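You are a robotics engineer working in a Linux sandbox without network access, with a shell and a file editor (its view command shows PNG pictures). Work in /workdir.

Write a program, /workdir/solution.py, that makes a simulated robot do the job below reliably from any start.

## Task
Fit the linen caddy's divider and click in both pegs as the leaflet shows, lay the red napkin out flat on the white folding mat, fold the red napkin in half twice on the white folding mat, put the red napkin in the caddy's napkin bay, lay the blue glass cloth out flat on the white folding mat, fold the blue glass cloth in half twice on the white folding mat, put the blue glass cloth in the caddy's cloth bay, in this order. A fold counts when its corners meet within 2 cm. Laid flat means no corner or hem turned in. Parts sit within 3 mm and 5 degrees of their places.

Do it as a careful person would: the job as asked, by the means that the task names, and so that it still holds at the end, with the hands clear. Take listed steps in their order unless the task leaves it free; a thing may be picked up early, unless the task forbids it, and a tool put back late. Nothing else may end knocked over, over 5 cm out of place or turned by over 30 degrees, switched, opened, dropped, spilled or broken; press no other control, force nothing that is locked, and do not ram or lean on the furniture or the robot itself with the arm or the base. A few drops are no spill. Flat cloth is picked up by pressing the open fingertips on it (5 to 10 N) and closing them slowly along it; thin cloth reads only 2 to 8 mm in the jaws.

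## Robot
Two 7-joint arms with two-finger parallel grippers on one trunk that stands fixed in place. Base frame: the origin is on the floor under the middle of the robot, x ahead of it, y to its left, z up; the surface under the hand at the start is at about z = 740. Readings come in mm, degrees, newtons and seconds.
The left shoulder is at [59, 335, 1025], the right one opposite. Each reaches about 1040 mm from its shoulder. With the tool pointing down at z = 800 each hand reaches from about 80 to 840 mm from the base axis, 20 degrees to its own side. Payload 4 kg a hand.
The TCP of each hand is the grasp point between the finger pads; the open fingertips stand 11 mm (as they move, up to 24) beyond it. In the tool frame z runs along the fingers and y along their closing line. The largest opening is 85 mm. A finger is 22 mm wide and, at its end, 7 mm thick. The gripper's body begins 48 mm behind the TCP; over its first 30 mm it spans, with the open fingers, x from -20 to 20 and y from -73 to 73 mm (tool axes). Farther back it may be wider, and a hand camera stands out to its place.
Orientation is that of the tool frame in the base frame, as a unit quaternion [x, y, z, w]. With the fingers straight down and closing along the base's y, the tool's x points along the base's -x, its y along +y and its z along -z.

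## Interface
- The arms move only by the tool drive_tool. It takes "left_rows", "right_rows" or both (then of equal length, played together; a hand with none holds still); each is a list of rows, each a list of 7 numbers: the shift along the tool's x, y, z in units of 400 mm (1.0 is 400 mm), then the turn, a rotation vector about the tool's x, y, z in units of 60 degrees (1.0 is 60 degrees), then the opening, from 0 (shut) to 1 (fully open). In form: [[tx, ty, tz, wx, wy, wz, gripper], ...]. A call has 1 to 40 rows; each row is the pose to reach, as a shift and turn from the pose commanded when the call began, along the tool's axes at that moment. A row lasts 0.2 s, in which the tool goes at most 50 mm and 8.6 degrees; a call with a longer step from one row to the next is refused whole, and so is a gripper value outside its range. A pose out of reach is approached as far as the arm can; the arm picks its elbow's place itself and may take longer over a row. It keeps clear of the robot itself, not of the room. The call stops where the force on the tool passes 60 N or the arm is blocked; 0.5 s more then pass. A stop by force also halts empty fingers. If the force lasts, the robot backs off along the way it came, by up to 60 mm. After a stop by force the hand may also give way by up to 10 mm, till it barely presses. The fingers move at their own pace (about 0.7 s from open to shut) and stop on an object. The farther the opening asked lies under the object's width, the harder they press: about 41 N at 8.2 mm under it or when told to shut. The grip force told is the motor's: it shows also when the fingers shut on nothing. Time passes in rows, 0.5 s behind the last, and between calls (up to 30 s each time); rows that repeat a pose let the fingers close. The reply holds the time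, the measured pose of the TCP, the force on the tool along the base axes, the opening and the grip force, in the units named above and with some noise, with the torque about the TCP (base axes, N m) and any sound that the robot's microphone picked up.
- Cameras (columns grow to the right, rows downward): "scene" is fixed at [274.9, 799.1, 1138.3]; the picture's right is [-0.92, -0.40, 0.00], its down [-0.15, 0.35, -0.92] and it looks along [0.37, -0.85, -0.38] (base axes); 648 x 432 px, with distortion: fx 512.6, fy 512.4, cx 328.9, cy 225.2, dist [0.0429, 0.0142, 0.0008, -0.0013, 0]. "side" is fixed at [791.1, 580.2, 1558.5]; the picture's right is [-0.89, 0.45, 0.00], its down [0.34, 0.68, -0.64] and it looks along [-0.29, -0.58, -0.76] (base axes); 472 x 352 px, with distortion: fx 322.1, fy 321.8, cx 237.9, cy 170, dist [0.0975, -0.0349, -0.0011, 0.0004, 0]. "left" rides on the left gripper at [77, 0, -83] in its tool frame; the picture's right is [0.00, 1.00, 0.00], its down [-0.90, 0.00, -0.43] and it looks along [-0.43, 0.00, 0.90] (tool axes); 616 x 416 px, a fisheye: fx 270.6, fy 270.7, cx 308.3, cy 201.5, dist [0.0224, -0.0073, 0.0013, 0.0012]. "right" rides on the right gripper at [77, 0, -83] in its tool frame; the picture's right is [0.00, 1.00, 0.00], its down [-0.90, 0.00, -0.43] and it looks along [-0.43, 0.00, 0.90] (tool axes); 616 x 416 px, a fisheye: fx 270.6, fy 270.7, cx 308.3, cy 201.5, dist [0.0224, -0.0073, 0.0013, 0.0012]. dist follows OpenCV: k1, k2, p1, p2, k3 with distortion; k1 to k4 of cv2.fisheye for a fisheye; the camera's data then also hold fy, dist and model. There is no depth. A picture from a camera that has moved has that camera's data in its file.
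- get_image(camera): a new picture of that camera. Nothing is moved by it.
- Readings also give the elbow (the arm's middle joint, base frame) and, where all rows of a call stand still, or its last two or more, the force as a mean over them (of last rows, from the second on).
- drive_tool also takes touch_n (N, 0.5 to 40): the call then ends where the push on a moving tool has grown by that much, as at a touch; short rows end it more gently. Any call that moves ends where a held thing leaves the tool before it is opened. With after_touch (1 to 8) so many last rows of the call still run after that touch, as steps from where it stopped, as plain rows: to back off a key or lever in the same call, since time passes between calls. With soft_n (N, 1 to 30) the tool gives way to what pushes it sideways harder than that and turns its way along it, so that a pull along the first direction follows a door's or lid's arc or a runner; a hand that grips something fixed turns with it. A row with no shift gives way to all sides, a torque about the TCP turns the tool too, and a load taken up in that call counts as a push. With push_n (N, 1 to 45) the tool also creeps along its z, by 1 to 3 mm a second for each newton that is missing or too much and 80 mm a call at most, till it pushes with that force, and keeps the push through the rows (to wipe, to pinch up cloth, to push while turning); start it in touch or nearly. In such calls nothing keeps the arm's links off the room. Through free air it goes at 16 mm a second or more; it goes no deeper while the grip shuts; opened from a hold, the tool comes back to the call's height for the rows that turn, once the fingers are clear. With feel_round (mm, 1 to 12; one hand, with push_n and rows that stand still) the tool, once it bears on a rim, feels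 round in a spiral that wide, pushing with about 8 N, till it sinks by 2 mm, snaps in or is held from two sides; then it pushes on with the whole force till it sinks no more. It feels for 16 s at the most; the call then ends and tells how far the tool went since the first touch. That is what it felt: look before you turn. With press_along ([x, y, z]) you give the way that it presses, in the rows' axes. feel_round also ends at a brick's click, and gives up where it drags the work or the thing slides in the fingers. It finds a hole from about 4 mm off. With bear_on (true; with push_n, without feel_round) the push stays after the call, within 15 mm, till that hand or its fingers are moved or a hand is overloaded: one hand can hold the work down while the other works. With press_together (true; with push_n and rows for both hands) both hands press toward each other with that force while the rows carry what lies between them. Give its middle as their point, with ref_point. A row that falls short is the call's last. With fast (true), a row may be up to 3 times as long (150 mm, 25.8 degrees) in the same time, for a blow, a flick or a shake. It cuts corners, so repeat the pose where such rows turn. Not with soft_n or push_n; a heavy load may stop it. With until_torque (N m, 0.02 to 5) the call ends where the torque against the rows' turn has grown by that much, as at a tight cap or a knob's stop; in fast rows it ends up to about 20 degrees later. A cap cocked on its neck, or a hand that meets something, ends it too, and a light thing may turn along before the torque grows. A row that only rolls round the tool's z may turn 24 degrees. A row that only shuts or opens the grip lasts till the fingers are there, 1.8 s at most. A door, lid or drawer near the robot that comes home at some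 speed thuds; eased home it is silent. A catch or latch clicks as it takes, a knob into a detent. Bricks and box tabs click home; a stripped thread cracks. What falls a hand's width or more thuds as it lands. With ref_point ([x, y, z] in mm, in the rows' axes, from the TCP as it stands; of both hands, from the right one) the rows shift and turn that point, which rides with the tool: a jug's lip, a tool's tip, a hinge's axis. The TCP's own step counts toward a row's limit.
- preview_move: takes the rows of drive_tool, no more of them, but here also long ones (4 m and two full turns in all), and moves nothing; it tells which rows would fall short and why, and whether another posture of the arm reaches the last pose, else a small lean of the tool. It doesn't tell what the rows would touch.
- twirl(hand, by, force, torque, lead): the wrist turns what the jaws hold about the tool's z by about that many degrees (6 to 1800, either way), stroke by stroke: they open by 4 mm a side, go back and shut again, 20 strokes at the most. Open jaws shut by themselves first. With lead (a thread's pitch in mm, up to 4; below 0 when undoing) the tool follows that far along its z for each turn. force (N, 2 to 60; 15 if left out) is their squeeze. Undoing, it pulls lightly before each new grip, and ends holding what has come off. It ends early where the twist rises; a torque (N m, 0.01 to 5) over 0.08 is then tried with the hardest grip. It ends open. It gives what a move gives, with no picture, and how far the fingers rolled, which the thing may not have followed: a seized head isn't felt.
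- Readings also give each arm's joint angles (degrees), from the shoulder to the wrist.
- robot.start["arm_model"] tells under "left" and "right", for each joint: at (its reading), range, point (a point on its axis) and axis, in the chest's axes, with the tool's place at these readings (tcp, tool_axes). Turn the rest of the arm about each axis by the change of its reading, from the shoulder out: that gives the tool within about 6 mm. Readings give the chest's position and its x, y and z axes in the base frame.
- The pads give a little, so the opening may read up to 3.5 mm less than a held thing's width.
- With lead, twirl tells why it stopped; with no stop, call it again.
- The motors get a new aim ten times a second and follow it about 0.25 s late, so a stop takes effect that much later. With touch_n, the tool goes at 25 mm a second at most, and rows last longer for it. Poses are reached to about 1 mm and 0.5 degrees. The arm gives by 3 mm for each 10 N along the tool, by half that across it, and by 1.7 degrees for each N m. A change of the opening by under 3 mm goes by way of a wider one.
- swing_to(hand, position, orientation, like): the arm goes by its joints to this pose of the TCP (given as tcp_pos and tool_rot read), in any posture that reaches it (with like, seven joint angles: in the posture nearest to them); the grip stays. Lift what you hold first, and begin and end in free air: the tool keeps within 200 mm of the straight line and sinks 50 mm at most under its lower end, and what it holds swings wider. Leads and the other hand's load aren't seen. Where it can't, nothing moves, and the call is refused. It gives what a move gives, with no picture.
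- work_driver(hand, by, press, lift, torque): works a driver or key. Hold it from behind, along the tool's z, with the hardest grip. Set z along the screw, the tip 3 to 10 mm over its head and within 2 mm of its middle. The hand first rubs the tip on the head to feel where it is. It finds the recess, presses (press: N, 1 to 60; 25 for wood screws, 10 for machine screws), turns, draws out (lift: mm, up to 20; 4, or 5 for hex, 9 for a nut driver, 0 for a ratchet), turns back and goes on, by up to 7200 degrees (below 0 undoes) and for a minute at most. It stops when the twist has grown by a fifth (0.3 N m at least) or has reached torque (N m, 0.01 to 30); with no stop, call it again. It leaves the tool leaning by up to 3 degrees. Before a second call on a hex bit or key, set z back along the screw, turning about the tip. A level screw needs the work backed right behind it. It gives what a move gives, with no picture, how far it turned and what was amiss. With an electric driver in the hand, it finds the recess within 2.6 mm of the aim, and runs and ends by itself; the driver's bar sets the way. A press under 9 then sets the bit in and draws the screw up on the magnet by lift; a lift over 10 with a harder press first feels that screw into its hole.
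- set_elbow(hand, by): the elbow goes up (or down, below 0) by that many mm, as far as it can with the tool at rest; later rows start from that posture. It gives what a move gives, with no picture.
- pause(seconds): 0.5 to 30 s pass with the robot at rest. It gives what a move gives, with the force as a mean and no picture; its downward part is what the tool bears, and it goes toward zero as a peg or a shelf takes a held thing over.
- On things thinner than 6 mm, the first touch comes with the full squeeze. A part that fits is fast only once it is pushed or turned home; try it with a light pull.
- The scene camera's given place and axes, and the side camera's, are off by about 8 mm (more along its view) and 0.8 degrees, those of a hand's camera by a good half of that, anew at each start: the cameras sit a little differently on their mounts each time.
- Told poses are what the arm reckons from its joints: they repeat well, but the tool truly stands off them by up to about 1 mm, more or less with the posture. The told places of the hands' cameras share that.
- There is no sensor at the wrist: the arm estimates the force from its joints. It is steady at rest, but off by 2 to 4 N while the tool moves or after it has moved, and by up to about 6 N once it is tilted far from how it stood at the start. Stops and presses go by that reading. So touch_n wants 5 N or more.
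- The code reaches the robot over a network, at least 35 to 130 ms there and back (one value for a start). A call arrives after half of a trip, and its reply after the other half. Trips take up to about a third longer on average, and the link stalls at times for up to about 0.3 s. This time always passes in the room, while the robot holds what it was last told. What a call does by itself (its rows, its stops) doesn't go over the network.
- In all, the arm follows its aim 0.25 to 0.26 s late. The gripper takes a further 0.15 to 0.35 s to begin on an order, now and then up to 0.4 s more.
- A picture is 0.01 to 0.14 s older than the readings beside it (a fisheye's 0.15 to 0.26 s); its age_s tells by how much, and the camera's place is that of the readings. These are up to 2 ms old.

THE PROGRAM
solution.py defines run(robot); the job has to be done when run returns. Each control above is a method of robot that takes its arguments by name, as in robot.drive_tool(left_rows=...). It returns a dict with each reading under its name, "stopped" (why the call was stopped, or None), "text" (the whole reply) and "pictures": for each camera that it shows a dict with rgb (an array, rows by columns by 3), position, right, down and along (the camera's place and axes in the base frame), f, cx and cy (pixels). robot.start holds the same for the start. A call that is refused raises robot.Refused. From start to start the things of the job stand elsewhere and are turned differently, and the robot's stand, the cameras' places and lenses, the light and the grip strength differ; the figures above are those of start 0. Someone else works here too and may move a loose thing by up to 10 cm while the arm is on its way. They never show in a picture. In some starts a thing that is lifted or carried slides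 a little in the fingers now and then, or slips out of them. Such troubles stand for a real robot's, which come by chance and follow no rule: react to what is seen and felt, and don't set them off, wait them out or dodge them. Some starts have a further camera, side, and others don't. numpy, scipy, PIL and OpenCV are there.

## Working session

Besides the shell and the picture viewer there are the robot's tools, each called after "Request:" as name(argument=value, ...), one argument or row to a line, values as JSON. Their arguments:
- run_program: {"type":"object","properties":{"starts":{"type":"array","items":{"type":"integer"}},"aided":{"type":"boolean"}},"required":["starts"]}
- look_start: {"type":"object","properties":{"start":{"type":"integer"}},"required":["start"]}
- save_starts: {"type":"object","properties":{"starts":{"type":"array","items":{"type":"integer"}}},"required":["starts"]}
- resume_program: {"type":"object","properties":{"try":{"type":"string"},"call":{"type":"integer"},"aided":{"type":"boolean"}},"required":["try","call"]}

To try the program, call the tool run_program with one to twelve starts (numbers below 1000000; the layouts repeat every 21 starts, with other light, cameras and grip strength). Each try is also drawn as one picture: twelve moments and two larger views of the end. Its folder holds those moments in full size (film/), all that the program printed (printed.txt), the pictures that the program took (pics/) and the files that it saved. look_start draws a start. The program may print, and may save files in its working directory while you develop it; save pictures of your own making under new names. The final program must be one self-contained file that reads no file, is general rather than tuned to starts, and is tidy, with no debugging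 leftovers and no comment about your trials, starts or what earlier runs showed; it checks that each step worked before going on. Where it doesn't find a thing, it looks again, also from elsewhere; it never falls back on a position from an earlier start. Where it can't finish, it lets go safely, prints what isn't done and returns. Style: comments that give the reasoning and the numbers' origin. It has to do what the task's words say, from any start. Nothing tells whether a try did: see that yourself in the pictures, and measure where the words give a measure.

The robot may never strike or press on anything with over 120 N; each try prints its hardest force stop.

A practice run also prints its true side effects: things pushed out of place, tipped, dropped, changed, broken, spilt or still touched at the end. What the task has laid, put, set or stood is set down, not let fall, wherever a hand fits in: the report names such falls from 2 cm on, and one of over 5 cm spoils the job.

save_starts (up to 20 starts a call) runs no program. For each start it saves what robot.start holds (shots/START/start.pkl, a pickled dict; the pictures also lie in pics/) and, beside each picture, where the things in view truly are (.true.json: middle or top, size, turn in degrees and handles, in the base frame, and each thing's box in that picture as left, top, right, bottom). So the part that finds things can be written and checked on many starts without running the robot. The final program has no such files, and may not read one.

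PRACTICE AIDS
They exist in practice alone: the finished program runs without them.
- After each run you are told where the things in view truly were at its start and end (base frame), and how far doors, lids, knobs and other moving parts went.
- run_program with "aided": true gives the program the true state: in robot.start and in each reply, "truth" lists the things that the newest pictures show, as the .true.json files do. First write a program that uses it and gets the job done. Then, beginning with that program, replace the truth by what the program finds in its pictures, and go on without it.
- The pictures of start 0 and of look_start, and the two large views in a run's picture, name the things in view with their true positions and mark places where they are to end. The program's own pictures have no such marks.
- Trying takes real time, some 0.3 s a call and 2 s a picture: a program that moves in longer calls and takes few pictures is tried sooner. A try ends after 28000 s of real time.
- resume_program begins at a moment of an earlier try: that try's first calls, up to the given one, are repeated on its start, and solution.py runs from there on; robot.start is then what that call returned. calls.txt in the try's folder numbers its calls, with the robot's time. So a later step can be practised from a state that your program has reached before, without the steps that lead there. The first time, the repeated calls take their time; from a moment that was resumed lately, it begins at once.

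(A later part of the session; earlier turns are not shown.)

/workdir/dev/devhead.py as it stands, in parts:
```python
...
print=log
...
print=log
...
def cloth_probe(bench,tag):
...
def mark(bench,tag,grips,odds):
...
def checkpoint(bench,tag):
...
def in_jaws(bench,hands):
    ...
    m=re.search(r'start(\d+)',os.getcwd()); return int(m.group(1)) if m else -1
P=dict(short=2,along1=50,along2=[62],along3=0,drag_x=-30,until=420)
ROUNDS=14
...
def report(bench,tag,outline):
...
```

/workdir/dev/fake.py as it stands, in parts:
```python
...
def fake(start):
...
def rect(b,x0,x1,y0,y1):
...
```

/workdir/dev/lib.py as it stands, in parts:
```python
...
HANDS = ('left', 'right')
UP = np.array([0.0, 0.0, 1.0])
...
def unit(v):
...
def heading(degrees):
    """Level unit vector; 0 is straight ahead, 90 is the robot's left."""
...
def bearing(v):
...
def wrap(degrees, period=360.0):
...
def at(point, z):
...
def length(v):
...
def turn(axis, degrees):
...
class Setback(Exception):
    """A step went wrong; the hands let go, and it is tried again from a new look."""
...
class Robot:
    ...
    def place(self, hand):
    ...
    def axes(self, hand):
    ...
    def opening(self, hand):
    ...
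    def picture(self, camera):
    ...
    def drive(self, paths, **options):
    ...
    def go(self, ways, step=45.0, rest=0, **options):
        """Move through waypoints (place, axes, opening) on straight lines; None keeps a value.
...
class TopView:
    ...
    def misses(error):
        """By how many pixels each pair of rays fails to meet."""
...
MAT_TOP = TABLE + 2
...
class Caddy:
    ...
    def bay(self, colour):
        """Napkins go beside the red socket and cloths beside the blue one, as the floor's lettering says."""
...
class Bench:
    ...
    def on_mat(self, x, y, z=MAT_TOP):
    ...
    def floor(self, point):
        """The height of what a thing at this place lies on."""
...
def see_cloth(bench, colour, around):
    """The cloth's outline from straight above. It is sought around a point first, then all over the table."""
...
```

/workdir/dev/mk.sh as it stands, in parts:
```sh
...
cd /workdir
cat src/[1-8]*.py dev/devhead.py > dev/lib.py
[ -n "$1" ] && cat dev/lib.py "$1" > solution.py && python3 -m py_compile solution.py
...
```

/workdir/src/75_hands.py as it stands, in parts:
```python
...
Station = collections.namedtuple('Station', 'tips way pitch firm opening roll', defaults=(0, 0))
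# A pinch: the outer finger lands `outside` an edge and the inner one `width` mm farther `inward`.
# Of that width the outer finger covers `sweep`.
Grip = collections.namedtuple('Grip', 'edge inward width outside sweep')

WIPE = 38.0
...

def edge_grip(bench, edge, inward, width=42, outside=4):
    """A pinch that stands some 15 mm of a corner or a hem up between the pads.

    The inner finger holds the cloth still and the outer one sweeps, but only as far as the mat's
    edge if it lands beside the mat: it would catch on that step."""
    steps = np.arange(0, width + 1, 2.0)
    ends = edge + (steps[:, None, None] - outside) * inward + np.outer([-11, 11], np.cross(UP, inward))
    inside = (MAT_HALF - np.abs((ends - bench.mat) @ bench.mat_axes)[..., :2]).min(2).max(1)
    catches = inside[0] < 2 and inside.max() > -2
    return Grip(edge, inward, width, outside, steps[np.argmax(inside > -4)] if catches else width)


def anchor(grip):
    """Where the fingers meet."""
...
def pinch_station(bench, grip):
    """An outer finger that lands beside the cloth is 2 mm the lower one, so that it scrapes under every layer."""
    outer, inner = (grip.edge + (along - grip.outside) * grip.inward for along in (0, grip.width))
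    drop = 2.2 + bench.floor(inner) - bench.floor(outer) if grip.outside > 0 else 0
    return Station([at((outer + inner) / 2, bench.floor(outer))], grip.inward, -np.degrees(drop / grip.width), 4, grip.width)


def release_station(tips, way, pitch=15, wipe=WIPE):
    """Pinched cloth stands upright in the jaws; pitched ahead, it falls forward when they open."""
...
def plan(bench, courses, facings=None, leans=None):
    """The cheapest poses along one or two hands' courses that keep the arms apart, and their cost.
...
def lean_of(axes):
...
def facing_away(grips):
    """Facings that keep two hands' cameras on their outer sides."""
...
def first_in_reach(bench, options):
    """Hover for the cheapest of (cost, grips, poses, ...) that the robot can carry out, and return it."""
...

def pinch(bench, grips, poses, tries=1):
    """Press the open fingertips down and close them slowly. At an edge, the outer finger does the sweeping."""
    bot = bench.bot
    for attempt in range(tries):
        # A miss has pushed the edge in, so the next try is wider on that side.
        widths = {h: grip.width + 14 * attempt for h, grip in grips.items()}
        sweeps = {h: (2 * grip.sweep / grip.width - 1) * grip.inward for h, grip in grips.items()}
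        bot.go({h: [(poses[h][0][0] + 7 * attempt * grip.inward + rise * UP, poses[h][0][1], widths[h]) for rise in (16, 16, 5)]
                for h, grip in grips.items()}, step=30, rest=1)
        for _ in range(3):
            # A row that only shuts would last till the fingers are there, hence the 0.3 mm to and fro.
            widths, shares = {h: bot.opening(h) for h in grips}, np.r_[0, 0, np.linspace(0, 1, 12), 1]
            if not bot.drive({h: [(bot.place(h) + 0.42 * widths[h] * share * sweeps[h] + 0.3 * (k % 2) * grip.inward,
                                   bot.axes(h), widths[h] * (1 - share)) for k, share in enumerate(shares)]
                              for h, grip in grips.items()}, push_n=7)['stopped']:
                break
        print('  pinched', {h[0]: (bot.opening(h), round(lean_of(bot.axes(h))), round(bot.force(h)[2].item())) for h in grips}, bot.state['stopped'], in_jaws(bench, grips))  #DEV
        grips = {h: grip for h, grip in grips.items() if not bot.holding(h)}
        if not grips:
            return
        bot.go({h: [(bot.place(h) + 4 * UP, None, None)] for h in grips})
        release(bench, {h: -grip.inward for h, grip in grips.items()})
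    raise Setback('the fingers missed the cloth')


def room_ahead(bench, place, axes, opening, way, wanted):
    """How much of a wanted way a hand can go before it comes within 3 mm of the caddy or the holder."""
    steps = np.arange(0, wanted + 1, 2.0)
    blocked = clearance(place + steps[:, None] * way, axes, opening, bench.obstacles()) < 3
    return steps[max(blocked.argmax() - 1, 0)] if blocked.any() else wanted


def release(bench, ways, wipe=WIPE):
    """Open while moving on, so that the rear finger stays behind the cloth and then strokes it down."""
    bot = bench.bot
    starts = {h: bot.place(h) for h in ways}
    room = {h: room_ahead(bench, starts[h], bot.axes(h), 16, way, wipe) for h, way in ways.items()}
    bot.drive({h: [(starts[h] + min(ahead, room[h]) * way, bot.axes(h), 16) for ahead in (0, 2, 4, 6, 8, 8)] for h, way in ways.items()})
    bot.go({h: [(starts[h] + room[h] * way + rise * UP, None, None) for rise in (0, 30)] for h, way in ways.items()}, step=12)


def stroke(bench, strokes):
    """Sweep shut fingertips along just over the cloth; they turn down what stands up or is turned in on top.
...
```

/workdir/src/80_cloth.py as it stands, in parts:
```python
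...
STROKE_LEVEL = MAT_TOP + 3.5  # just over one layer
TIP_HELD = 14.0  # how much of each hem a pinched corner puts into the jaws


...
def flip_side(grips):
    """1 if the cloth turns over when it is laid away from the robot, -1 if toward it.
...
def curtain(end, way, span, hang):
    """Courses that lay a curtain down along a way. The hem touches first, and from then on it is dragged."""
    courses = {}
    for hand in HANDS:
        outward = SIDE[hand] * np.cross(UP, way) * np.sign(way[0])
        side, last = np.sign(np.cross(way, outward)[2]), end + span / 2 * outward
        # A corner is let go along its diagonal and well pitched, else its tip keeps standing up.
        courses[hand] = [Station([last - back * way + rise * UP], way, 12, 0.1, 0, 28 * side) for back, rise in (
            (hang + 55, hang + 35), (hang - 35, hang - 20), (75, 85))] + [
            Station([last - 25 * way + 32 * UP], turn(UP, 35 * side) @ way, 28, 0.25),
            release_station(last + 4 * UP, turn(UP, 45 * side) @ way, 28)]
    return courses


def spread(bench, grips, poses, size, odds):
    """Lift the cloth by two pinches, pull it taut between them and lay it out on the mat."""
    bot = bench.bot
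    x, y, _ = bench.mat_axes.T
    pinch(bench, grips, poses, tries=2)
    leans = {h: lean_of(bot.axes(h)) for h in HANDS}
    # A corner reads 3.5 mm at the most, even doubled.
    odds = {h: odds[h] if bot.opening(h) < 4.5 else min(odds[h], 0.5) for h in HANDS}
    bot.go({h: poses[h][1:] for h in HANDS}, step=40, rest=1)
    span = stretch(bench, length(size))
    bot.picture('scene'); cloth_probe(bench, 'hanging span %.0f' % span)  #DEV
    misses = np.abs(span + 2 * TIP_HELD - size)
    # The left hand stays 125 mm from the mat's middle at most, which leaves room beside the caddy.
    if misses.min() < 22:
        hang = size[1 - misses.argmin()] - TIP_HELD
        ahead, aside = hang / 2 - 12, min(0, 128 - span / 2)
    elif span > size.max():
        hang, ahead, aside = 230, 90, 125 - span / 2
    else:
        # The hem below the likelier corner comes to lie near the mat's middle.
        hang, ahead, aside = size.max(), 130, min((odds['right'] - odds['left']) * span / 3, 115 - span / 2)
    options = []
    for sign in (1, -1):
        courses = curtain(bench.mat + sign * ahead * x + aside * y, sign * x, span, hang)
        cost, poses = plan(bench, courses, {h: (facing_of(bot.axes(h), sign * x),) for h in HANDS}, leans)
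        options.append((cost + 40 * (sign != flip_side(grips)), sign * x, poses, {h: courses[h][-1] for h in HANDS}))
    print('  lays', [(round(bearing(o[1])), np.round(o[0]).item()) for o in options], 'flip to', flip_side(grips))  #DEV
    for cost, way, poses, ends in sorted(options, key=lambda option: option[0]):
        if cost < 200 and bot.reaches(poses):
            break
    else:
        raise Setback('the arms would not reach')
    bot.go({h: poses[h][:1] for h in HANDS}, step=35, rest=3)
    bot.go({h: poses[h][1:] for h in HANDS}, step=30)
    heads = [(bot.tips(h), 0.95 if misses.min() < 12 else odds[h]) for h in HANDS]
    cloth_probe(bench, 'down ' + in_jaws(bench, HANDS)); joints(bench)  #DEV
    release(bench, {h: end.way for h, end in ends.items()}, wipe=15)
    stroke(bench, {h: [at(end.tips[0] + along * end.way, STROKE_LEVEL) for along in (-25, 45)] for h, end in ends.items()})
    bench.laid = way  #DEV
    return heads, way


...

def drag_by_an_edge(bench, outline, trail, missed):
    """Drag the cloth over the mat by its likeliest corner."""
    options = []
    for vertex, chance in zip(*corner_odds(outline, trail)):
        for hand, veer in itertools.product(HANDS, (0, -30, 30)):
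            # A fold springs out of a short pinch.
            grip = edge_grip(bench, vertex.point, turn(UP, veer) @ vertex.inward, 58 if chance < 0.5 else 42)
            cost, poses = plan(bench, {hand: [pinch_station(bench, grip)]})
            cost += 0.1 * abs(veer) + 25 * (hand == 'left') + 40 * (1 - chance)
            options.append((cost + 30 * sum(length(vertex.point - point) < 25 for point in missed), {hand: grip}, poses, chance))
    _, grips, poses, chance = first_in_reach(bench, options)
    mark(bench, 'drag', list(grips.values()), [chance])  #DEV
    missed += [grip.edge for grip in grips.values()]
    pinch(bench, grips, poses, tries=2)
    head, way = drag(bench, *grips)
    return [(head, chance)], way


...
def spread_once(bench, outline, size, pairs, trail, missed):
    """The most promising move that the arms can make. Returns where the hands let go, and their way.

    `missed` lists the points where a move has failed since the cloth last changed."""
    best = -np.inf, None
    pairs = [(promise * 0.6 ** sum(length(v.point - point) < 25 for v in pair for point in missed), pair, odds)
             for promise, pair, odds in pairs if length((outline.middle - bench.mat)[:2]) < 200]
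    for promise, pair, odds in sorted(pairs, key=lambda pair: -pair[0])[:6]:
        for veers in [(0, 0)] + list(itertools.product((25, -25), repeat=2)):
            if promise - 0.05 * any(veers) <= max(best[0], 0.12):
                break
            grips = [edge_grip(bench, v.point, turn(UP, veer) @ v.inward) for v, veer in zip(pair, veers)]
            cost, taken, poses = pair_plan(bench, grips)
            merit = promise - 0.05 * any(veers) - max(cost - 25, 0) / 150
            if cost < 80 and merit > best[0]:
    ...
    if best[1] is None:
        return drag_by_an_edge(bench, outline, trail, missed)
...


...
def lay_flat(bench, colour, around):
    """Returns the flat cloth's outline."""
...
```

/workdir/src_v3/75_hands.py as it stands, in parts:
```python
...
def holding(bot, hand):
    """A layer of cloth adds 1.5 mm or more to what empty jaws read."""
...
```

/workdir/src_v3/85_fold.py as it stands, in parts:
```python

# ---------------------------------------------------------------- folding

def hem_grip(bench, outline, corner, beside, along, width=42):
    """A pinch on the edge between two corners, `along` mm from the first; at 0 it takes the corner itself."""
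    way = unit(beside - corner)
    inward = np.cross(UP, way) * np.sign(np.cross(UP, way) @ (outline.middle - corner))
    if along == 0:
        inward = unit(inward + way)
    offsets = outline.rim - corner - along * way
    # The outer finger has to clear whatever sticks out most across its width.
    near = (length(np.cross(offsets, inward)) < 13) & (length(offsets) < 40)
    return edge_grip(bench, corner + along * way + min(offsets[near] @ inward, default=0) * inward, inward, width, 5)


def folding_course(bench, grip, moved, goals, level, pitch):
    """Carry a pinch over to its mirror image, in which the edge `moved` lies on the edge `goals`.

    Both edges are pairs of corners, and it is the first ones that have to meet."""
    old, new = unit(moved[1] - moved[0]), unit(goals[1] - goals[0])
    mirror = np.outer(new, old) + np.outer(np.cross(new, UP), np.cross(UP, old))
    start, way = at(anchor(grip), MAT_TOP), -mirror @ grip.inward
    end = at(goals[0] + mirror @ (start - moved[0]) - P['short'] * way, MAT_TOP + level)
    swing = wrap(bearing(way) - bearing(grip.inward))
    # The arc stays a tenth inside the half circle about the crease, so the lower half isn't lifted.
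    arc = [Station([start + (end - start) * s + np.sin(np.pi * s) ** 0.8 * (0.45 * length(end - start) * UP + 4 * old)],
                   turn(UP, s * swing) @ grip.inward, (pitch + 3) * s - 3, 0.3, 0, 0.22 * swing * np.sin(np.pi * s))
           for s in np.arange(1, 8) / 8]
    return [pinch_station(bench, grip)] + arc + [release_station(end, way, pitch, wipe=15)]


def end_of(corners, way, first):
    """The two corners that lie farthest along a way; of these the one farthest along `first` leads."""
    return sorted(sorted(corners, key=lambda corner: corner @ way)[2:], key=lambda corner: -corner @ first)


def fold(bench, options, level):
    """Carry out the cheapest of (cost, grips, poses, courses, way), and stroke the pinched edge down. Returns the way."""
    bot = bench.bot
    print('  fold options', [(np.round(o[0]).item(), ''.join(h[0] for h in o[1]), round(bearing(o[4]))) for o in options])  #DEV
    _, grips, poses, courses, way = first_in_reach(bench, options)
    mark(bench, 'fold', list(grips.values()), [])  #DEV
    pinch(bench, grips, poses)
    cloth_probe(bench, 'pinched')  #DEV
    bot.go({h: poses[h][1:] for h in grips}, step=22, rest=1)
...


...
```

```bash
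cd /workdir; d=$(ls -d runs/* | tail -1); cat $d/log.txt | cut -c1-230; python3 dev/mont.py view/a.png 5 0.8 $d/close*.png $d/look*.jpg
```

```text
   q hover {'l': [53, 66, 59, 64, -59, 81, -132], 'r': [19, 47, 31, 89, -32, 56, -114]}
  pinched {'l': (1.6, 0, 6), 'r': (0.0, 0, 6)} None  l:c3[0, 1, 0] r:c0[0, -1, -2]
  (left the tool, going on)
25 2.2 [25, 25] lifted [1.6, 0.0]  l:c3[1, 0, -1] r:c0[1, -35, -48]
   after [(-8.0, np.float64(1.0)), (7.0, np.float64(1.0))] top 18.0
  pinched {'l': (1.6, 0, 8), 'r': (0.0, 0, 8)} None  l:c3[0, 1, 0] r:c0[-1, -1, -1]
16 2.2 [16, 16] lifted [1.6, 0.0]  l:c3[0, 0, -1] r:c0[-1, -41, -41]
   after [(-6.0, np.float64(1.0)), (2.0, np.float64(1.0))] top 18.0
  pinched {'l': (1.6, 0, 7), 'r': (0.0, 0, 8)} None  l:c3[0, 1, 0] r:c0[0, -1, -2]
16 1.0 [16, 16] lifted [1.6, 0.0]  l:c3[0, 0, 0] r:c0[1, -39, -44]
   after [(-8.0, np.float64(1.0)), (-1.0, np.float64(1.0))] top 18.0
  pinched {'l': (2.1, 0, 7), 'r': (1.2, 0, 6)} None  l:c3[0, 0, 0] r:c0[0, 0, 1]
22 1.0 [22, 22] lifted [2.1, 1.2]  l:c3[0, 1, 1] r:c0[-1, 0, 2]
   after [(-12.0, np.float64(1.0)), (-8.0, np.float64(6.0))] top 18.0
  pinched {'l': (1.6, 0, 7), 'r': (0.0, 0, 7)} None  l:c3[-1, 1, 0] r:c0[-2, 0, -1]
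22 3.2 [22, 22] lifted [1.6, 0.0]  l:c3[-1, 1, 0] r:c0[0, -40, -38]
   after [(-12.0, np.float64(1.0)), (7.0, np.float64(4.0))] top 18.0
  pinched {'l': (1.6, 0, 6), 'r': (1.2, 0, 8)} None  l:c3[0, 0, 0] r:c0[-1, 0, 1]
28 2.2 [np.float64(0.0), 28] lifted [1.6, 0.7]  l:c3[-1, 1, 0] r:c0[-1, 0, 1]
  (left the tool, going on)
  (left the tool, going on)
   after [(-28.0, np.float64(-1.0)), (-2.0, np.float64(8.0))] top 18.0
  pinched {'l': (1.6, 0, 7), 'r': (2.8, 0, 7)} None  l:c3[-1, 1, -2] r:c0[-2, 0, 5]
28 1.0 [np.float64(24.0), np.float64(0.0)] lifted [1.6, 1.2]  l:c3[-1, 1, -1] r:c0[-1, 0, 5]
   after [(0.0, np.float64(1.0)), (-22.0, np.float64(7.0))] top 18.0
  pinched {'l': (2.3, 0, 8), 'r': (2.1, 0, 6)} None  l:c3[0, 1, 0] r:c0[-1, 0, 9]
33 2.2 [np.float64(28.0), 33] lifted [2.3, 2.1]  l:c3[0, 1, 0] r:c0[-1, 0, 9]
   after [(-14.0, np.float64(2.0)), (-7.0, np.float64(12.0))] top 18.0
LOOK 1 blue area 1.02 box [280.9 320.9] whole False
  TRUTH  t=319 [[221, -117, 12], [-33, -103, 18], [-44, 193, -1], [217, 177, 2]] open 0.95 top 18 d [255, 297, 262, 295, 409, 377]
LOOK 2 blue area 1.01 box [279.  320.8] whole True
  TRUTH  t=322 [[221, -117, 12], [-33, -103, 18], [-44, 193, -1], [217, 177, 2]] open 0.95 top 18 d [255, 297, 262, 295, 409, 377]
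```

View /workdir/view/a.png

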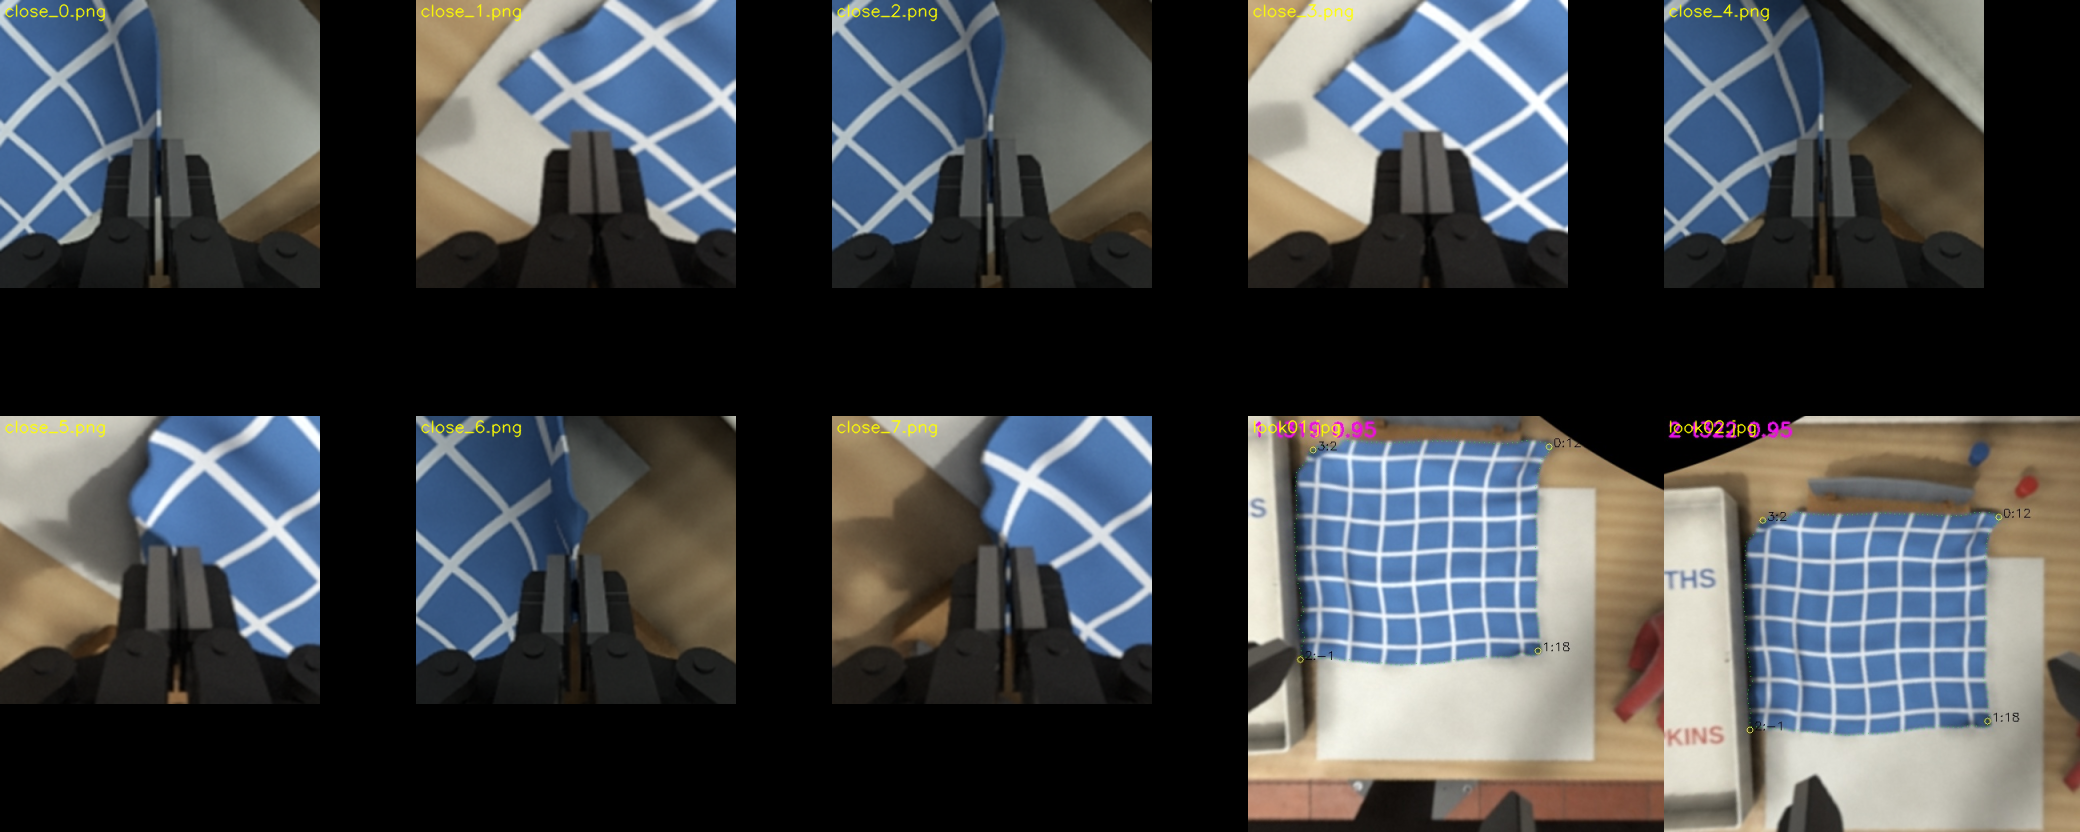

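```bash
cd /workdir
grep -n "ONCE\|TWICE\|STOWED\|pinched\|options\|over\|released" runs/035_start401/log.txt | tail -16 | cut -c1-250; python3 dev/mont.py view/a.png 4 0.8 $(ls runs/035_start401/look*.jpg | tail -4)
```

```text
51:ONCE t=208 sides [134, 312, 128, 304] ERR [((0, 1), [-15, 4, 8]), ((3, 2), [-8, -10, -13])] z [2, 10, 8, 21] top 21
52:CHECKPOINT ONCE t 208.2 real 365 cpu 11
53:  fold options [(163.0, 'l', 90), (28.0, 'r', 90), (147.0, 'l', -90), (103.0, 'r', -90)]
54:   q hover {'l': [-23, 18, 5, 103, -4, 49, 10], 'r': [-8, 50, -25, 86, 3, 35, 46]}
56:  pinched {'r': (3.6, 21, 7)} None  r:c2[-8, 0, 10]
57:  TRUTH pinched t=218 [[151, 155, 2], [136, 159, 10], [126, -129, 13], [135, -116, 37]] open 0.49 top 37 d [17, 289, 28, 274, 286, 277]
58:  TRUTH over pitch [2] t=223 [[151, 159, 2], [137, 161, 6], [112, 139, 18], [130, 127, 40]] open 0.26 top 40 d [14, 35, 30, 53, 46, 48]
59:  TRUTH released t=226 [[150, 159, 2], [137, 160, 7], [118, 148, 12], [151, 151, 7]] open 0.26 top 40 d [13, 23, 33, 9, 35, 16]
62:TWICE t=234 sides [146, 134, 162, 139] SPREAD xy 34 3d 35 [[11, 4], [-2, 6], [-21, -6], [12, -4]] z [2, 7, 12, 7] top 40
63:CHECKPOINT TWICE t 234.1 real 411 cpu 12
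64:  stow options [(19.0, -83, 0), (4.0, -83, 90), (5.0, -83, -180), (28.0, -83, -90), (15.0, 178, 0), (0.0, 178, 90), (1.0, 178, -180), (25.0, 178, -90)]
65:   q hover {'l': [28, 57, 14, 60, -14, 66, -102], 'r': [-13, 19, 18, 102, -9, 50, 16]}
67:  pinched {'l': (6.5, 0, 7)} None  l:c3[19, 5, 3]
68:  TRUTH pinched t=250 [[114, 154, 17], [115, 155, 7], [111, 149, 7], [117, 148, 9]] open 0.24 top 41 d [10, 7, 6, 10, 11, 7]
73:STOWED t=265 sides [230, 88, 243, 122] SPREAD xy 182 3d 182 [[24, 40], [-56, -123], [14, 45], [18, 39]] z [16, 11, 3, 13] top 74 in bay [ -63. -165.] [79. 41.]
74:CHECKPOINT STOWED t 265.2 real 480 cpu 14
```

View /workdir/view/a.png

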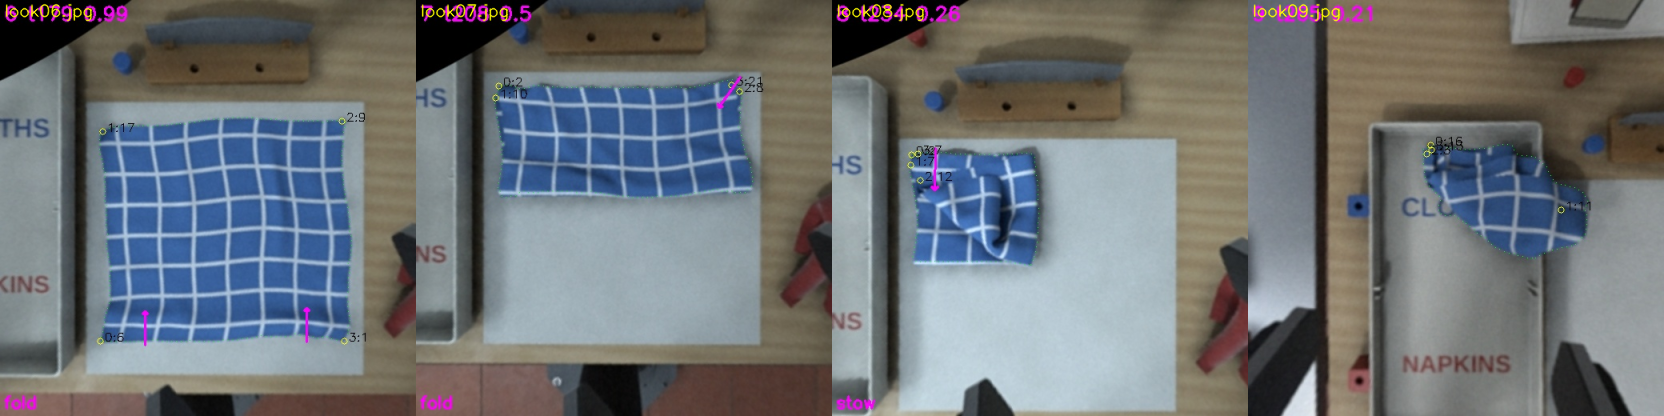

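```bash
cd /workdir; cat dev/t5.py | head -60; sed -n 1,60p src/40_find.py
```

```text
from fake import *
import time,glob
Api.preview_move=lambda s,**k:{'text':'every row is in reach'}
Api.swing_to=lambda s,**k:dict(s.st,stopped=None)
Api.get_image=lambda s,camera:dict(s.st,pictures={camera:None})
lib.mark=lambda b,tag,g,o: print('  ',tag,[(x.edge-b.mat)[:2].round().tolist() for x in g])
lib.joints=lambda *a:None
lib.Robot.wound=lambda s,h:False
lib.stretch=lambda bench,longest:272
_p=lib.print
lib.print=lambda *a,**k: None if 'pinched' in str(a[0]) else _p(*a,**k)
for start in map(int,sys.argv[1:]):
    b,api=fake(start); print('==',start,b.mat); x,y,_=np.eye(3); b.laid=x
    def attempt(f):
        home(b); t=time.time()
        try: r=f()
        except Setback as e: print('SETBACK',e); r=None
        if min(api.worst)<0 or time.time()-t>3: print('   worst',np.round(api.worst),'cpu %.1f'%(time.time()-t))
        return r
    o=rect(b,-145,145,-150,140); c=o.corners()[0]
    for way in (x,-x,y,-y):
        attempt(lambda:spread_once(b,o,CLOTH_SIDES['red'],[p for p in sides_to_flip(o,c,end_of(c,way,x)) if p[0]>0.9],None,[]))
    attempt(lambda:slide(b,c+[10,-20,0]))
    for a in (0,50): lib.P['along1']=a; attempt(lambda:first_fold(b,o))
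    for s in (1,-1):
        for a in ([62],[0],[40,-1]): lib.P['along2']=a; attempt(lambda:second_fold(b,rect(b,*sorted((0,145*s)),-150,140),s*x))
    for a in (0,35):
        lib.P['along3']=a
        for col,s,t in (('red',1,1),('blue',-1,1),('blue',1,-1)): attempt(lambda:stow(b,col,rect(b,*sorted((0,145*s)),*sorted((0,145*t))),s*x+t*y))


# ---------------------------------------------------------------- finding rigid things
# A pose is (x, y, z, yaw, pitch, roll). All sizes were measured on the things themselves.

MAT_TOP = TABLE + 2
MAT_HALF = np.array([172.0, 175.0])
CADDY_FLOOR, CADDY_RIM = TABLE + 4, TABLE + 40
SOCKET_ALONG, SOCKET_ASIDE = 100.0, 110.7  # from the middle of the divider's slot
BAY_ALONG = 98.0
HOLDER_TOP = TABLE + 14
DIVIDER_OUTLINE = [(-94, -25), (94, -25), (94, 11), (30, 25), (-30, 25), (-94, 11)]
PEG_CIRCLES = np.array([(14, 11), (9, 11), (-6, 9), (-14, 4)], float)  # height and radius: cap, body, stem
PEG_LYING = 82.0  # on the rims of its cap and body a peg lies 8 degrees off level


def pose_axes(poses):
    return Rotation.from_euler('ZYX', np.asarray(poses)[..., 3:], degrees=True).as_matrix()


def slab(outline, thickness, spacing):
    """A flat shape in its x-z plane, as a function from eye points to its silhouette and outward ways."""
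    corners = np.insert(np.array(outline, float), 1, 0, axis=1)
    edges = np.roll(corners, -1, 0) - corners
    counts = np.ceil(np.linalg.norm(edges, axis=1) / spacing).astype(int)
    points = np.concatenate([c + e * (np.arange(n)[:, None] + 0.5) / n for c, e, n in zip(corners, edges, counts)])
    along = np.repeat(unit(edges), counts, 0)
    normal = np.array([0.0, 1.0, 0.0])

    def silhouette(eyes):
        outward = unit(np.cross(along, eyes[:, None] - points)) * -np.sign(eyes[:, None, 1:2])
        return points + np.sign(outward[..., 1:2]) * normal * thickness / 2, outward
    return silhouette


def peg_silhouette(eyes):
    """Like a slab's function: the peg's outermost point for each of 20 ways across the line of sight."""
    side = unit(np.cross(eyes, UP + 1e-6))[:, None]
    angles = (np.arange(20)[:, None] + 0.5) * np.pi / 10
    outward = np.cos(angles) * side + np.sin(angles) * np.cross(unit(eyes)[:, None], side)
    level = outward * [1, 1, 0]
    circle = PEG_CIRCLES[(np.stack([outward[..., 2], np.linalg.norm(level, axis=2)], -1) @ PEG_CIRCLES.T).argmax(2)]
    return circle[..., :1] * UP + circle[..., 1:] * unit(level), outward


MAT_SHAPE = slab(MAT_HALF * [(-1, -1), (1, -1), (1, 1), (-1, 1)], 0, 30)
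DIVIDER_SHAPE = slab(DIVIDER_OUTLINE, 4, 12)


def contrast(shape, pictures, colour, poses, gap):
    """For each pose, how much more of a colour lies `gap` mm inside the silhouette than outside it."""
    poses = np.atleast_2d(poses)
    axes, steps = pose_axes(poses), []
    for cam in pictures:
        points, outward = shape(np.einsum('hij,hi->hj', axes, cam['position'] - poses[:, :3]))
        inner, outer = (shown(cam, colour, poses[:, None, :3] + (points + s * outward) @ axes.transpose(0, 2, 1))
                        for s in (-gap, gap))
        steps.append(inner - outer)
    steps = np.concatenate(steps, 1)
    # A silhouette that is mostly hidden or out of view must not pass as a good one.
```

```bash
cd /workdir; python3 - <<'E'
p='src/75_hands.py'; s=open(p).read()
s=s.replace('''# Of that width the outer finger covers `sweep`.
Grip = collections.namedtuple('Grip', 'edge inward width outside sweep')
''','''# Of that width the outer finger covers `sweep`. It is lower by `drop`, which lets it scrape the mat.
Grip = collections.namedtuple('Grip', 'edge inward width outside sweep drop')
''')
s=s.replace('''def edge_grip(bench, edge, inward, width=42, outside=4):
    """A pinch that stands some 15 mm of a corner or a hem up between the pads.
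''','''def edge_grip(bench, edge, inward, width, outside=6, drop=2.2):
    """A pinch on the cloth's edge. Up to 33 mm wide it takes the bare tip of a corner and does it no
    harm; a wider one holds better, but it doubles the cloth and leaves a kink.
''')
s=s.replace("if catches else width)","if catches else width, drop)")
s=s.replace('''    """An outer finger that lands beside the cloth is 2 mm the lower one, so that it scrapes under every layer."""
''','')
s=s.replace("drop = 2.2 + bench.floor(inner) - bench.floor(outer) if grip.outside > 0 else 0","drop = grip.drop + bench.floor(inner) - bench.floor(outer)")
a=s.index('def pinch('); b=s.index('def room_ahead(')
s=s[:a]+'''def pinch(bench, grips, poses, tries=3):
    """Press the open fingertips down and close them slowly, then lift a little to see that they hold."""
    bot = bench.bot
    for attempt in range(tries):
        # A miss has pushed the edge in, so the next try is wider on that side.
        widths = {h: min(grip.width + P['wider'] * attempt, bot.FULL) for h, grip in grips.items()}
        sweeps = {h: (2 * grip.sweep / grip.width - 1) * grip.inward for h, grip in grips.items()}
        bot.go({h: [(poses[h][0][0] + 0.4 * (widths[h] - grip.width) * sweeps[h] + rise * UP, poses[h][0][1], widths[h])
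                    for rise in (22, 22, 22, 4)[0 if attempt else 2:]] for h, grip in grips.items()}, step=30, rest=1)
        for _ in range(3):
            # A row that only shuts would last till the fingers are there, hence the 0.3 mm to and fro.
            widths = {h: bot.opening(h) for h in grips}
            shares = np.r_[0, 0, np.linspace(0, 1, 3 + int(max(widths.values()) / 5)), 1]
            if not bot.drive({h: [(bot.place(h) + 0.42 * widths[h] * share * sweeps[h] + 0.3 * (k % 2) * grip.inward,
                                   bot.axes(h), widths[h] * (1 - share)) for k, share in enumerate(shares)]
                              for h, grip in grips.items()}, push_n=7)['stopped']:
                break
        first = [bot.opening(h) for h in grips]  #DEV
        bot.drive({h: [(bot.place(h) + rise * UP + rise / 2 * sweeps[h], bot.axes(h), 0) for rise in (7, 14, 14)] for h in grips})
        print('  pinched', [(h[0], 'W%d' % widths[h], g.drop, 'lean%d' % lean_of(bot.axes(h)), o, bot.opening(h)) for (h, g), o in zip(grips.items(), first)], in_jaws(bench, grips))  #DEV
        grips = {h: grip for h, grip in grips.items() if not bot.holding(h)}
        if not grips:
            return
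    raise Setback('the fingers missed the cloth')


'''+s[b:]
s=s.replace("for ahead in (0, 2, 4, 6, 8, 8)]","for ahead in (0, 1, 3, 5, 6, 6)]")
open(p,'w').write(s)

p='src/80_cloth.py'; s=open(p).read()
s=s.replace("TIP_HELD = 14.0  # how much of each hem a pinched corner puts into the jaws\n","")
s=s.replace('''        courses[hand] = [Station([last - back * way + rise * UP], way, 12, 0.1, 0, 28 * side) for back, rise in (
            (hang + 55, hang + 35), (hang - 35, hang - 20), (75, 85))] + [
            Station([last - 25 * way + 32 * UP], turn(UP, 35 * side) @ way, 28, 0.25),
            release_station(last + 4 * UP, turn(UP, 45 * side) @ way, 28)]''','''        courses[hand] = [Station([last - back * way + rise * UP], way, 12, 0.1, 0, 28 * side) for back, rise in (
            (hang + 40, hang + 30), (hang + 22, hang - 5), (hang - 45, hang - 50), (110, 100))] + [
            Station([last - 45 * way + 30 * UP], turn(UP, 30 * side) @ way, 28, 0.25),
            release_station(last + 4 * UP, turn(UP, 45 * side) @ way, 28, wipe=10)]''')
s=s.replace("    pinch(bench, grips, poses, tries=2)\n    leans","    pinch(bench, grips, poses)\n    leans")
s=s.replace('''    # A corner reads 3.5 mm at the most, even doubled.
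''','''    # A bare tip reads 2.1 mm at the most, a doubled one 3.5 mm.
    doubled = max(bot.opening(h) for h in HANDS) > 2.2
    held = sum(np.interp(bot.opening(h), (1.7, 2.4), (3, 18)) for h in HANDS)
''')
s=s.replace('''    misses = np.abs(span + 2 * TIP_HELD - size)
    # The left hand stays 125 mm from the mat's middle at most, which leaves room beside the caddy.
    if misses.min() < 22:
        hang = size[1 - misses.argmin()] - TIP_HELD
        ahead, aside = hang / 2 - 12, min(0, 128 - span / 2)
    elif span > size.max():
        hang, ahead, aside = 230, 90, 125 - span / 2
''','''    misses = np.abs(span + held - size)
    print('  held %.0f misses' % held, misses)  #DEV
    # The left hand stays 145 mm from the mat's middle at most, which leaves room beside the caddy.
    if misses.min() < 28:
        hang = size[1 - misses.argmin()] - held / 2
        ahead, aside = (hang - held / 2) / 2, min(0, 145 - (span + held) / 2)
    elif span > size.max():
        hang, ahead, aside = 230, 90, 135 - span / 2
''')
s=s.replace("cost + 40 * (sign != flip_side(grips)), sign * x","cost + (30 if doubled else -10) * (sign != flip_side(grips)), sign * x")
s=s.replace('''    release(bench, {h: end.way for h, end in ends.items()}, wipe=15)
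    stroke(bench, {h: [at(end.tips[0] + along * end.way, STROKE_LEVEL) for along in (-25, 45)] for h, end in ends.items()})
    bench.laid = way  #DEV
''','''    release(bench, {h: end.way for h, end in ends.items()}, wipe=10)
''')
s=s.replace("grip = edge_grip(bench, vertex.point, turn(UP, veer) @ vertex.inward, 58 if chance < 0.5 else 42)","grip = vertex_grip(bench, vertex, chance, veer)")
s=s.replace("            # A fold springs out of a short pinch.\n","")
s=s.replace('''def drag_by_an_edge(''','''def vertex_grip(bench, vertex, chance, veer):
    """A fold springs out of the narrow pinch that suits a corner."""
    if chance < 0.55:
        return edge_grip(bench, vertex.point, turn(UP, veer) @ vertex.inward, 52)
    return edge_grip(bench, vertex.point, turn(UP, veer) @ vertex.inward, P['tipW'], drop=P['tipdrop'])


def drag_by_an_edge(''')
s=s.replace("grips = [edge_grip(bench, v.point, turn(UP, veer) @ v.inward) for v, veer in zip(pair, veers)]","grips = [vertex_grip(bench, *choice) for choice in zip(pair, odds, veers)]")
s=s.replace("    pinch(bench, grips, poses, tries=2)\n    head","    pinch(bench, grips, poses)\n    head")
open(p,'w').write(s)

open('src/85_fold.py','w').write('''

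# ---------------------------------------------------------------- folding

def hem_grip(bench, outline, corner, beside, along, width, drop, slant=0):
    """A pinch on the edge between two corners, `along` mm from the first and turned toward the second by `slant`."""
    way = unit(beside - corner)
    inward = np.cross(UP, way) * np.sign(np.cross(UP, way) @ (outline.middle - corner))
    inward = unit(inward + np.tan(np.radians(slant)) * way)
    offsets = outline.rim - corner - along * way
    # The outer finger has to clear whatever sticks out most across its width.
    near = (length(np.cross(offsets, inward)) < 12) & (length(offsets) < 40)
    edge = offsets[near][np.argmin(offsets[near] @ inward)] if near.any() else np.zeros(3)
    return edge_grip(bench, corner + along * way + (edge if along == 0 else edge @ inward * inward), inward, width, drop=drop)


def folding_course(bench, grip, moved, goals, level, short):
    """Carry a pinch over to its mirror image, in which the edge `moved` lies on the edge `goals`.

    Both edges are pairs of corners, and it is the first ones that have to meet. The fingertips stop
    `short` of the image of the pinched edge."""
    old, new = unit(moved[1] - moved[0]), unit(goals[1] - goals[0])
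    mirror = np.outer(new, old) + np.outer(np.cross(new, UP), np.cross(UP, old))
    start, way = at(anchor(grip), MAT_TOP), -mirror @ grip.inward
    end = at(goals[0] + mirror @ (grip.edge - moved[0]) - short * way, MAT_TOP + level)
    swing = wrap(bearing(way) - bearing(grip.inward))
    # The arc stays a tenth inside the half circle about the crease, so the lower half isn't lifted.
    arc = [Station([start + (end - start) * s + np.sin(np.pi * s) ** 0.8 * 0.45 * length(end - start) * UP],
                   turn(UP, s * swing) @ grip.inward, 30 * s - 3, 0.29, 0, 0.22 * swing * np.sin(np.pi * s))
           for s in np.arange(1, 8) / 8]
    return [pinch_station(bench, grip)] + arc + [release_station(end, way, 27, wipe=10)]


def end_of(corners, way, first):
    """The two corners that lie farthest along a way; of these the one farthest along `first` leads."""
    return sorted(sorted(corners, key=lambda corner: corner @ way)[2:], key=lambda corner: -corner @ first)


def fold_options(bench, outline, way, first, pinches, level, extra=0):
    """The two ways to share a fold between the hands, as (cost, grips, poses, courses, way).

    `pinches` gives (along, width, drop, slant, short) for the corner toward `first` and for the other."""
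    corners, options = outline.corners()[0], []
    moved, goals = (end_of(corners, sign * way, first) for sign in (-1, 1))
    grips = [hem_grip(bench, outline, *moved[::order], *values[:4]) for order, values in zip((1, -1), pinches)]
    courses = [folding_course(bench, grip, moved[::order], goals[::order], level, values[4])
               for grip, order, values in zip(grips, (1, -1), pinches)]
    for hands in itertools.permutations(HANDS):
        taken, own = dict(zip(hands, grips)), dict(zip(hands, courses))
        if (taken['left'].edge - taken['right'].edge)[1] > -60:
            cost, poses = plan(bench, own, facing_away(taken) if length(moved[0] - moved[1]) < 200 else None)
            # A fold needs the whole sweep, to catch every layer and to keep the cloth in its place.
            options.append((cost + extra + 30 * sum(grip.sweep < grip.width for grip in grips), taken, poses, own, way))
    return options


def fold(bench, options, wipes=0):
    """Carry out the cheapest option of fold_options(). Returns its way."""
    bot = bench.bot
    print('  fold options', [(np.round(o[0]).item(), ''.join(h[0] for h in o[1]), round(bearing(o[4]))) for o in options])  #DEV
    _, grips, poses, courses, way = first_in_reach(bench, options)
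    mark(bench, 'fold', list(grips.values()), [])  #DEV
    pinch(bench, grips, poses)
    cloth_probe(bench, 'pinched')  #DEV
    bot.go({h: poses[h][1:] for h in grips}, step=25, rest=1)
    cloth_probe(bench, 'over pitch %s %s' % ([round(np.degrees(np.arcsin(-bot.axes(h)[:, 2] @ courses[h][-1].way))) for h in grips], in_jaws(bench, grips)))  #DEV
    ends = {h: course[-1] for h, course in courses.items()}
    release(bench, {h: end.way for h, end in ends.items()}, wipe=10)
    if wipes:
        cloth_probe(bench, 'released')  #DEV
        stroke(bench, {h: [at(end.tips[0] + along * end.way, MAT_TOP + wipes) for along in (-15, 45)] for h, end in ends.items()})
    return way


def first_fold(bench, outline):
    """Lay one hem on the opposite one, by its two tips. Returns the way that it went."""
    x, y, _ = bench.mat_axes.T
    tips = [(0, P['tipW'], P['tipdrop'], 45, P['short'])] * 2
    return fold(bench, [option for way, extra in ((x, P['xcost']), (-x, P['xcost']), (y, 0), (-y, 10))
                        for option in fold_options(bench, outline, way, np.cross(UP, way), tips, 5, extra)])


def second_fold(bench, outline, opened):
    """Carry one end of the strip over to the other. `opened` points from its crease to its open side.

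    Returns the way that the end went."""
    along = np.cross(UP, opened)
    # The packet is within easy reach of the caddy if it ends on the left.
    return fold(bench, [option for way in (along, -along)
                        for option in fold_options(bench, outline, way, opened, P['second'], 9, 30 * (way[1] < -0.5))], P['wipes'])


def stow(bench, colour, outline, loose):
    """Take the packet by its four corners, which keeps them together, and draw it over a wall into its bay.

    `loose` points from its middle to those corners."""
    bot, caddy = bench.bot, bench.caddy
    corner = outline.rim[np.argmax(outline.rim @ loose)]
    outward, options = unit(corner - outline.middle), []
    if P['cross']:
        across = np.cross(UP, outward)
        grip = Grip(corner - P['cross'] * outward - 42 * across, across, 84, 0, 42, 0)
    else:
        grip = edge_grip(bench, corner, -outward, 66, drop=6)
    offset = at(anchor(grip) - outline.middle, 0)
    hang = offset @ outward - ((outline.rim - outline.middle) @ outward).min()
    for quarter in range(4):
        way = heading(bearing(caddy.x) + 90 * quarter + 45)
        swing = wrap(bearing(way) - bearing(outward))
        end, closing = caddy.bay(colour) + turn(UP, swing) @ offset - 2 * way, turn(UP, swing) @ grip.inward
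        course = [Station([end - back * way + rise * UP], closing, 0, 0.2) for back, rise in (
            (hang + 15, hang + 65), (hang + 5, hang + 10), (hang - 50, hang - 45), (60, 62), (25, 30))]
        course.append(Station([end + 6 * UP], closing, 0, 0.5, 22))
        lift = [pinch_station(bench, grip)] + [Station([at(anchor(grip) - back * outward, MAT_TOP + rise)], grip.inward, 0, 0.2)
                                               for back, rise in ((20, 80), (90, hang + 75))]
        lift.append(Station([(lift[-1].tips[0] + course[0].tips[0]) / 2], turn(UP, swing / 2) @ grip.inward, 0, 0.1))
        cost, poses = plan(bench, {'left': lift + course})
        # Behind the bay there should be a plain wall, not the divider or a peg.
        cost += 25 * max(0, -way @ caddy.y) + 15 * max(0, way @ unit(caddy.bay(colour) - caddy.middle)) + 0.03 * abs(swing)
        options.append((cost, {'left': grip}, poses, way))
    print('  stow options', [(np.round(o[0]).item(), round(bearing(o[3]))) for o in options], round(bearing(outward)))  #DEV
    _, grips, poses, way = first_in_reach(bench, options)
    mark(bench, 'stow', list(grips.values()), [])  #DEV
    pinch(bench, grips, poses)
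    cloth_probe(bench, 'pinched')  #DEV
    bot.go({'left': poses['left'][1:5]}, step=25, rest=2)
    bot.picture('scene'); cloth_probe(bench, 'above bay')  #DEV
    bot.go({'left': poses['left'][5:]}, step=18, rest=1)
    cloth_probe(bench, 'down')  #DEV
    bot.go({'left': [(bot.place('left') + rise * UP, None, 22) for rise in (0, 0, 0, 60)]}, step=15)


def do_cloth(bench, colour, outline=None):
    bench.colour = colour  #DEV
    outline = outline or lay_flat(bench, colour, bench.on_mat(0, -350))
    checkpoint(bench, 'flat')  #DEV
    first = first_fold(bench, outline)
    outline = see_cloth(bench, colour, bench.mat)
    report(bench, 'ONCE', outline)  #DEV
    second = second_fold(bench, outline, first)
    outline = see_cloth(bench, colour, outline.middle)
    report(bench, 'TWICE', outline)  #DEV
    stow(bench, colour, outline, first + second)
    outline = see_cloth(bench, colour, bench.caddy.bay(colour))
    report(bench, 'STOWED', outline)  #DEV
''')
p='dev/devhead.py'; s=open(p).read()
s=s.replace("P=dict(short=2,along1=50,along2=[62],along3=0,drag_x=-30,until=420)","""V2={'narrow':dict(second=[(0,32,2.5,45,4),(0,40,3,30,12)],wipes=0),
    'wide':dict(second=[(0,46,3,45,12),(0,46,3,30,16)],wipes=0),
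    'hem':dict(second=[(42,55,3.2,0,46),(16,55,3.2,0,46)],wipes=12)}
P=dict(short=3,drag_x=-30,until=420,tipW=28,tipdrop=1.2,wider=5,xcost=0,cross=26,**V2['narrow'])""")
open(p,'w').write(s)
E
cat > dev/t8.py <<'E'
from fake import *
import time
for start in map(int,sys.argv[1:]):
    b,api=fake(start); x,y,_=np.eye(3); t=time.time(); out='%d %s'%(start,b.mat[:2].round())
    o=rect(b,-145,145,-147,143); tips=[(0,28,1.2,45,3)]*2
    for n,w in (('+x',x),('-x',-x),('+y',y),('-y',-y)):
        c=[np.round(q[0]) for q in fold_options(b,o,w,np.cross(UP,w),tips,5)]
        lo,hi=np.array([-145,-147.]),np.array([145,143.]); k=int(abs(w[1])); (lo if w[k]>0 else hi)[k]=0
        s=rect(b,lo[0],hi[0],lo[1],hi[1]); a=np.cross(UP,w)
        d=[[np.round(q[0]).item() for q in fold_options(b,s,v,w,lib.P['second'],9)] for v in (np.abs(a),-np.abs(a))]
        out+='\n   %s %s then + %s - %s'%(n,[v.item() for v in c],*d)
    print(out,'cpu %.0f'%(time.time()-t))
E
dev/mk.sh; cd dev; python3 t8.py 1 5 10 11 16 2 17 2>&1 | tail -40
```

```text
1 [ 398. -135.]
   +x [47.0] then + [196.0, 29.0] - [inf, inf]
   -x [50.0] then + [32.0, 145.0] - [inf, 153.0]
   +y [56.0, 214.0] then + [64.0] - [79.0]
   -y [163.0, inf] then + [45.0] - [54.0] cpu 10
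5 [ 548. -185.]
   +x [24.0] then + [740.0, inf] - [inf, inf]
   -x [25.0] then + [20.0, 377.0] - [inf, 896.0]
   +y [277.0, 663.0] then + [26.0] - [51.0]
   -y [346.0, inf] then + [34.0] - [51.0] cpu 10
10 [598. -85.]
   +x [28.0] then + [743.0, inf] - [inf, inf]
   -x [22.0] then + [59.0, 204.0] - [26.0, 438.0]
   +y [106.0, inf] then + [35.0] - [32.0]
   -y [inf, inf] then + [34.0] - [49.0] cpu 9
11 [598. -35.]
   +x [27.0] then + [805.0, 559.0] - [inf, inf]
   -x [22.0] then + [340.0, 99.0] - [30.0, 95.0]
   +y [inf, inf] then + [33.0] - [33.0]
   -y [136.0, inf] then + [31.0] - [37.0] cpu 9
16 [447.  15.]
   +x [57.0] then + [66.0, 131.0] - [86.0, 76.0]
   -x [49.0] then + [50.0, inf] - [286.0, 50.0]
   +y [73.0, inf] then + [39.0] - [49.0]
   -y [60.0, inf] then + [32.0] - [46.0] cpu 9
2 [497. -35.]
   +x [29.0] then + [251.0, 90.0] - [225.0, 88.0]
   -x [37.0] then + [37.0, 23.0] - [inf, 66.0]
   +y [71.0, 210.0] then + [25.0] - [43.0]
   -y [123.0, inf] then + [22.0] - [30.0] cpu 10
17 [ 547. -135.]
   +x [19.0] then + [607.0, inf] - [inf, 170.0]
   -x [25.0] then + [25.0, 199.0] - [inf, 517.0]
   +y [185.0, 495.0] then + [25.0] - [37.0]
   -y [inf, inf] then + [27.0] - [40.0] cpu 9
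```

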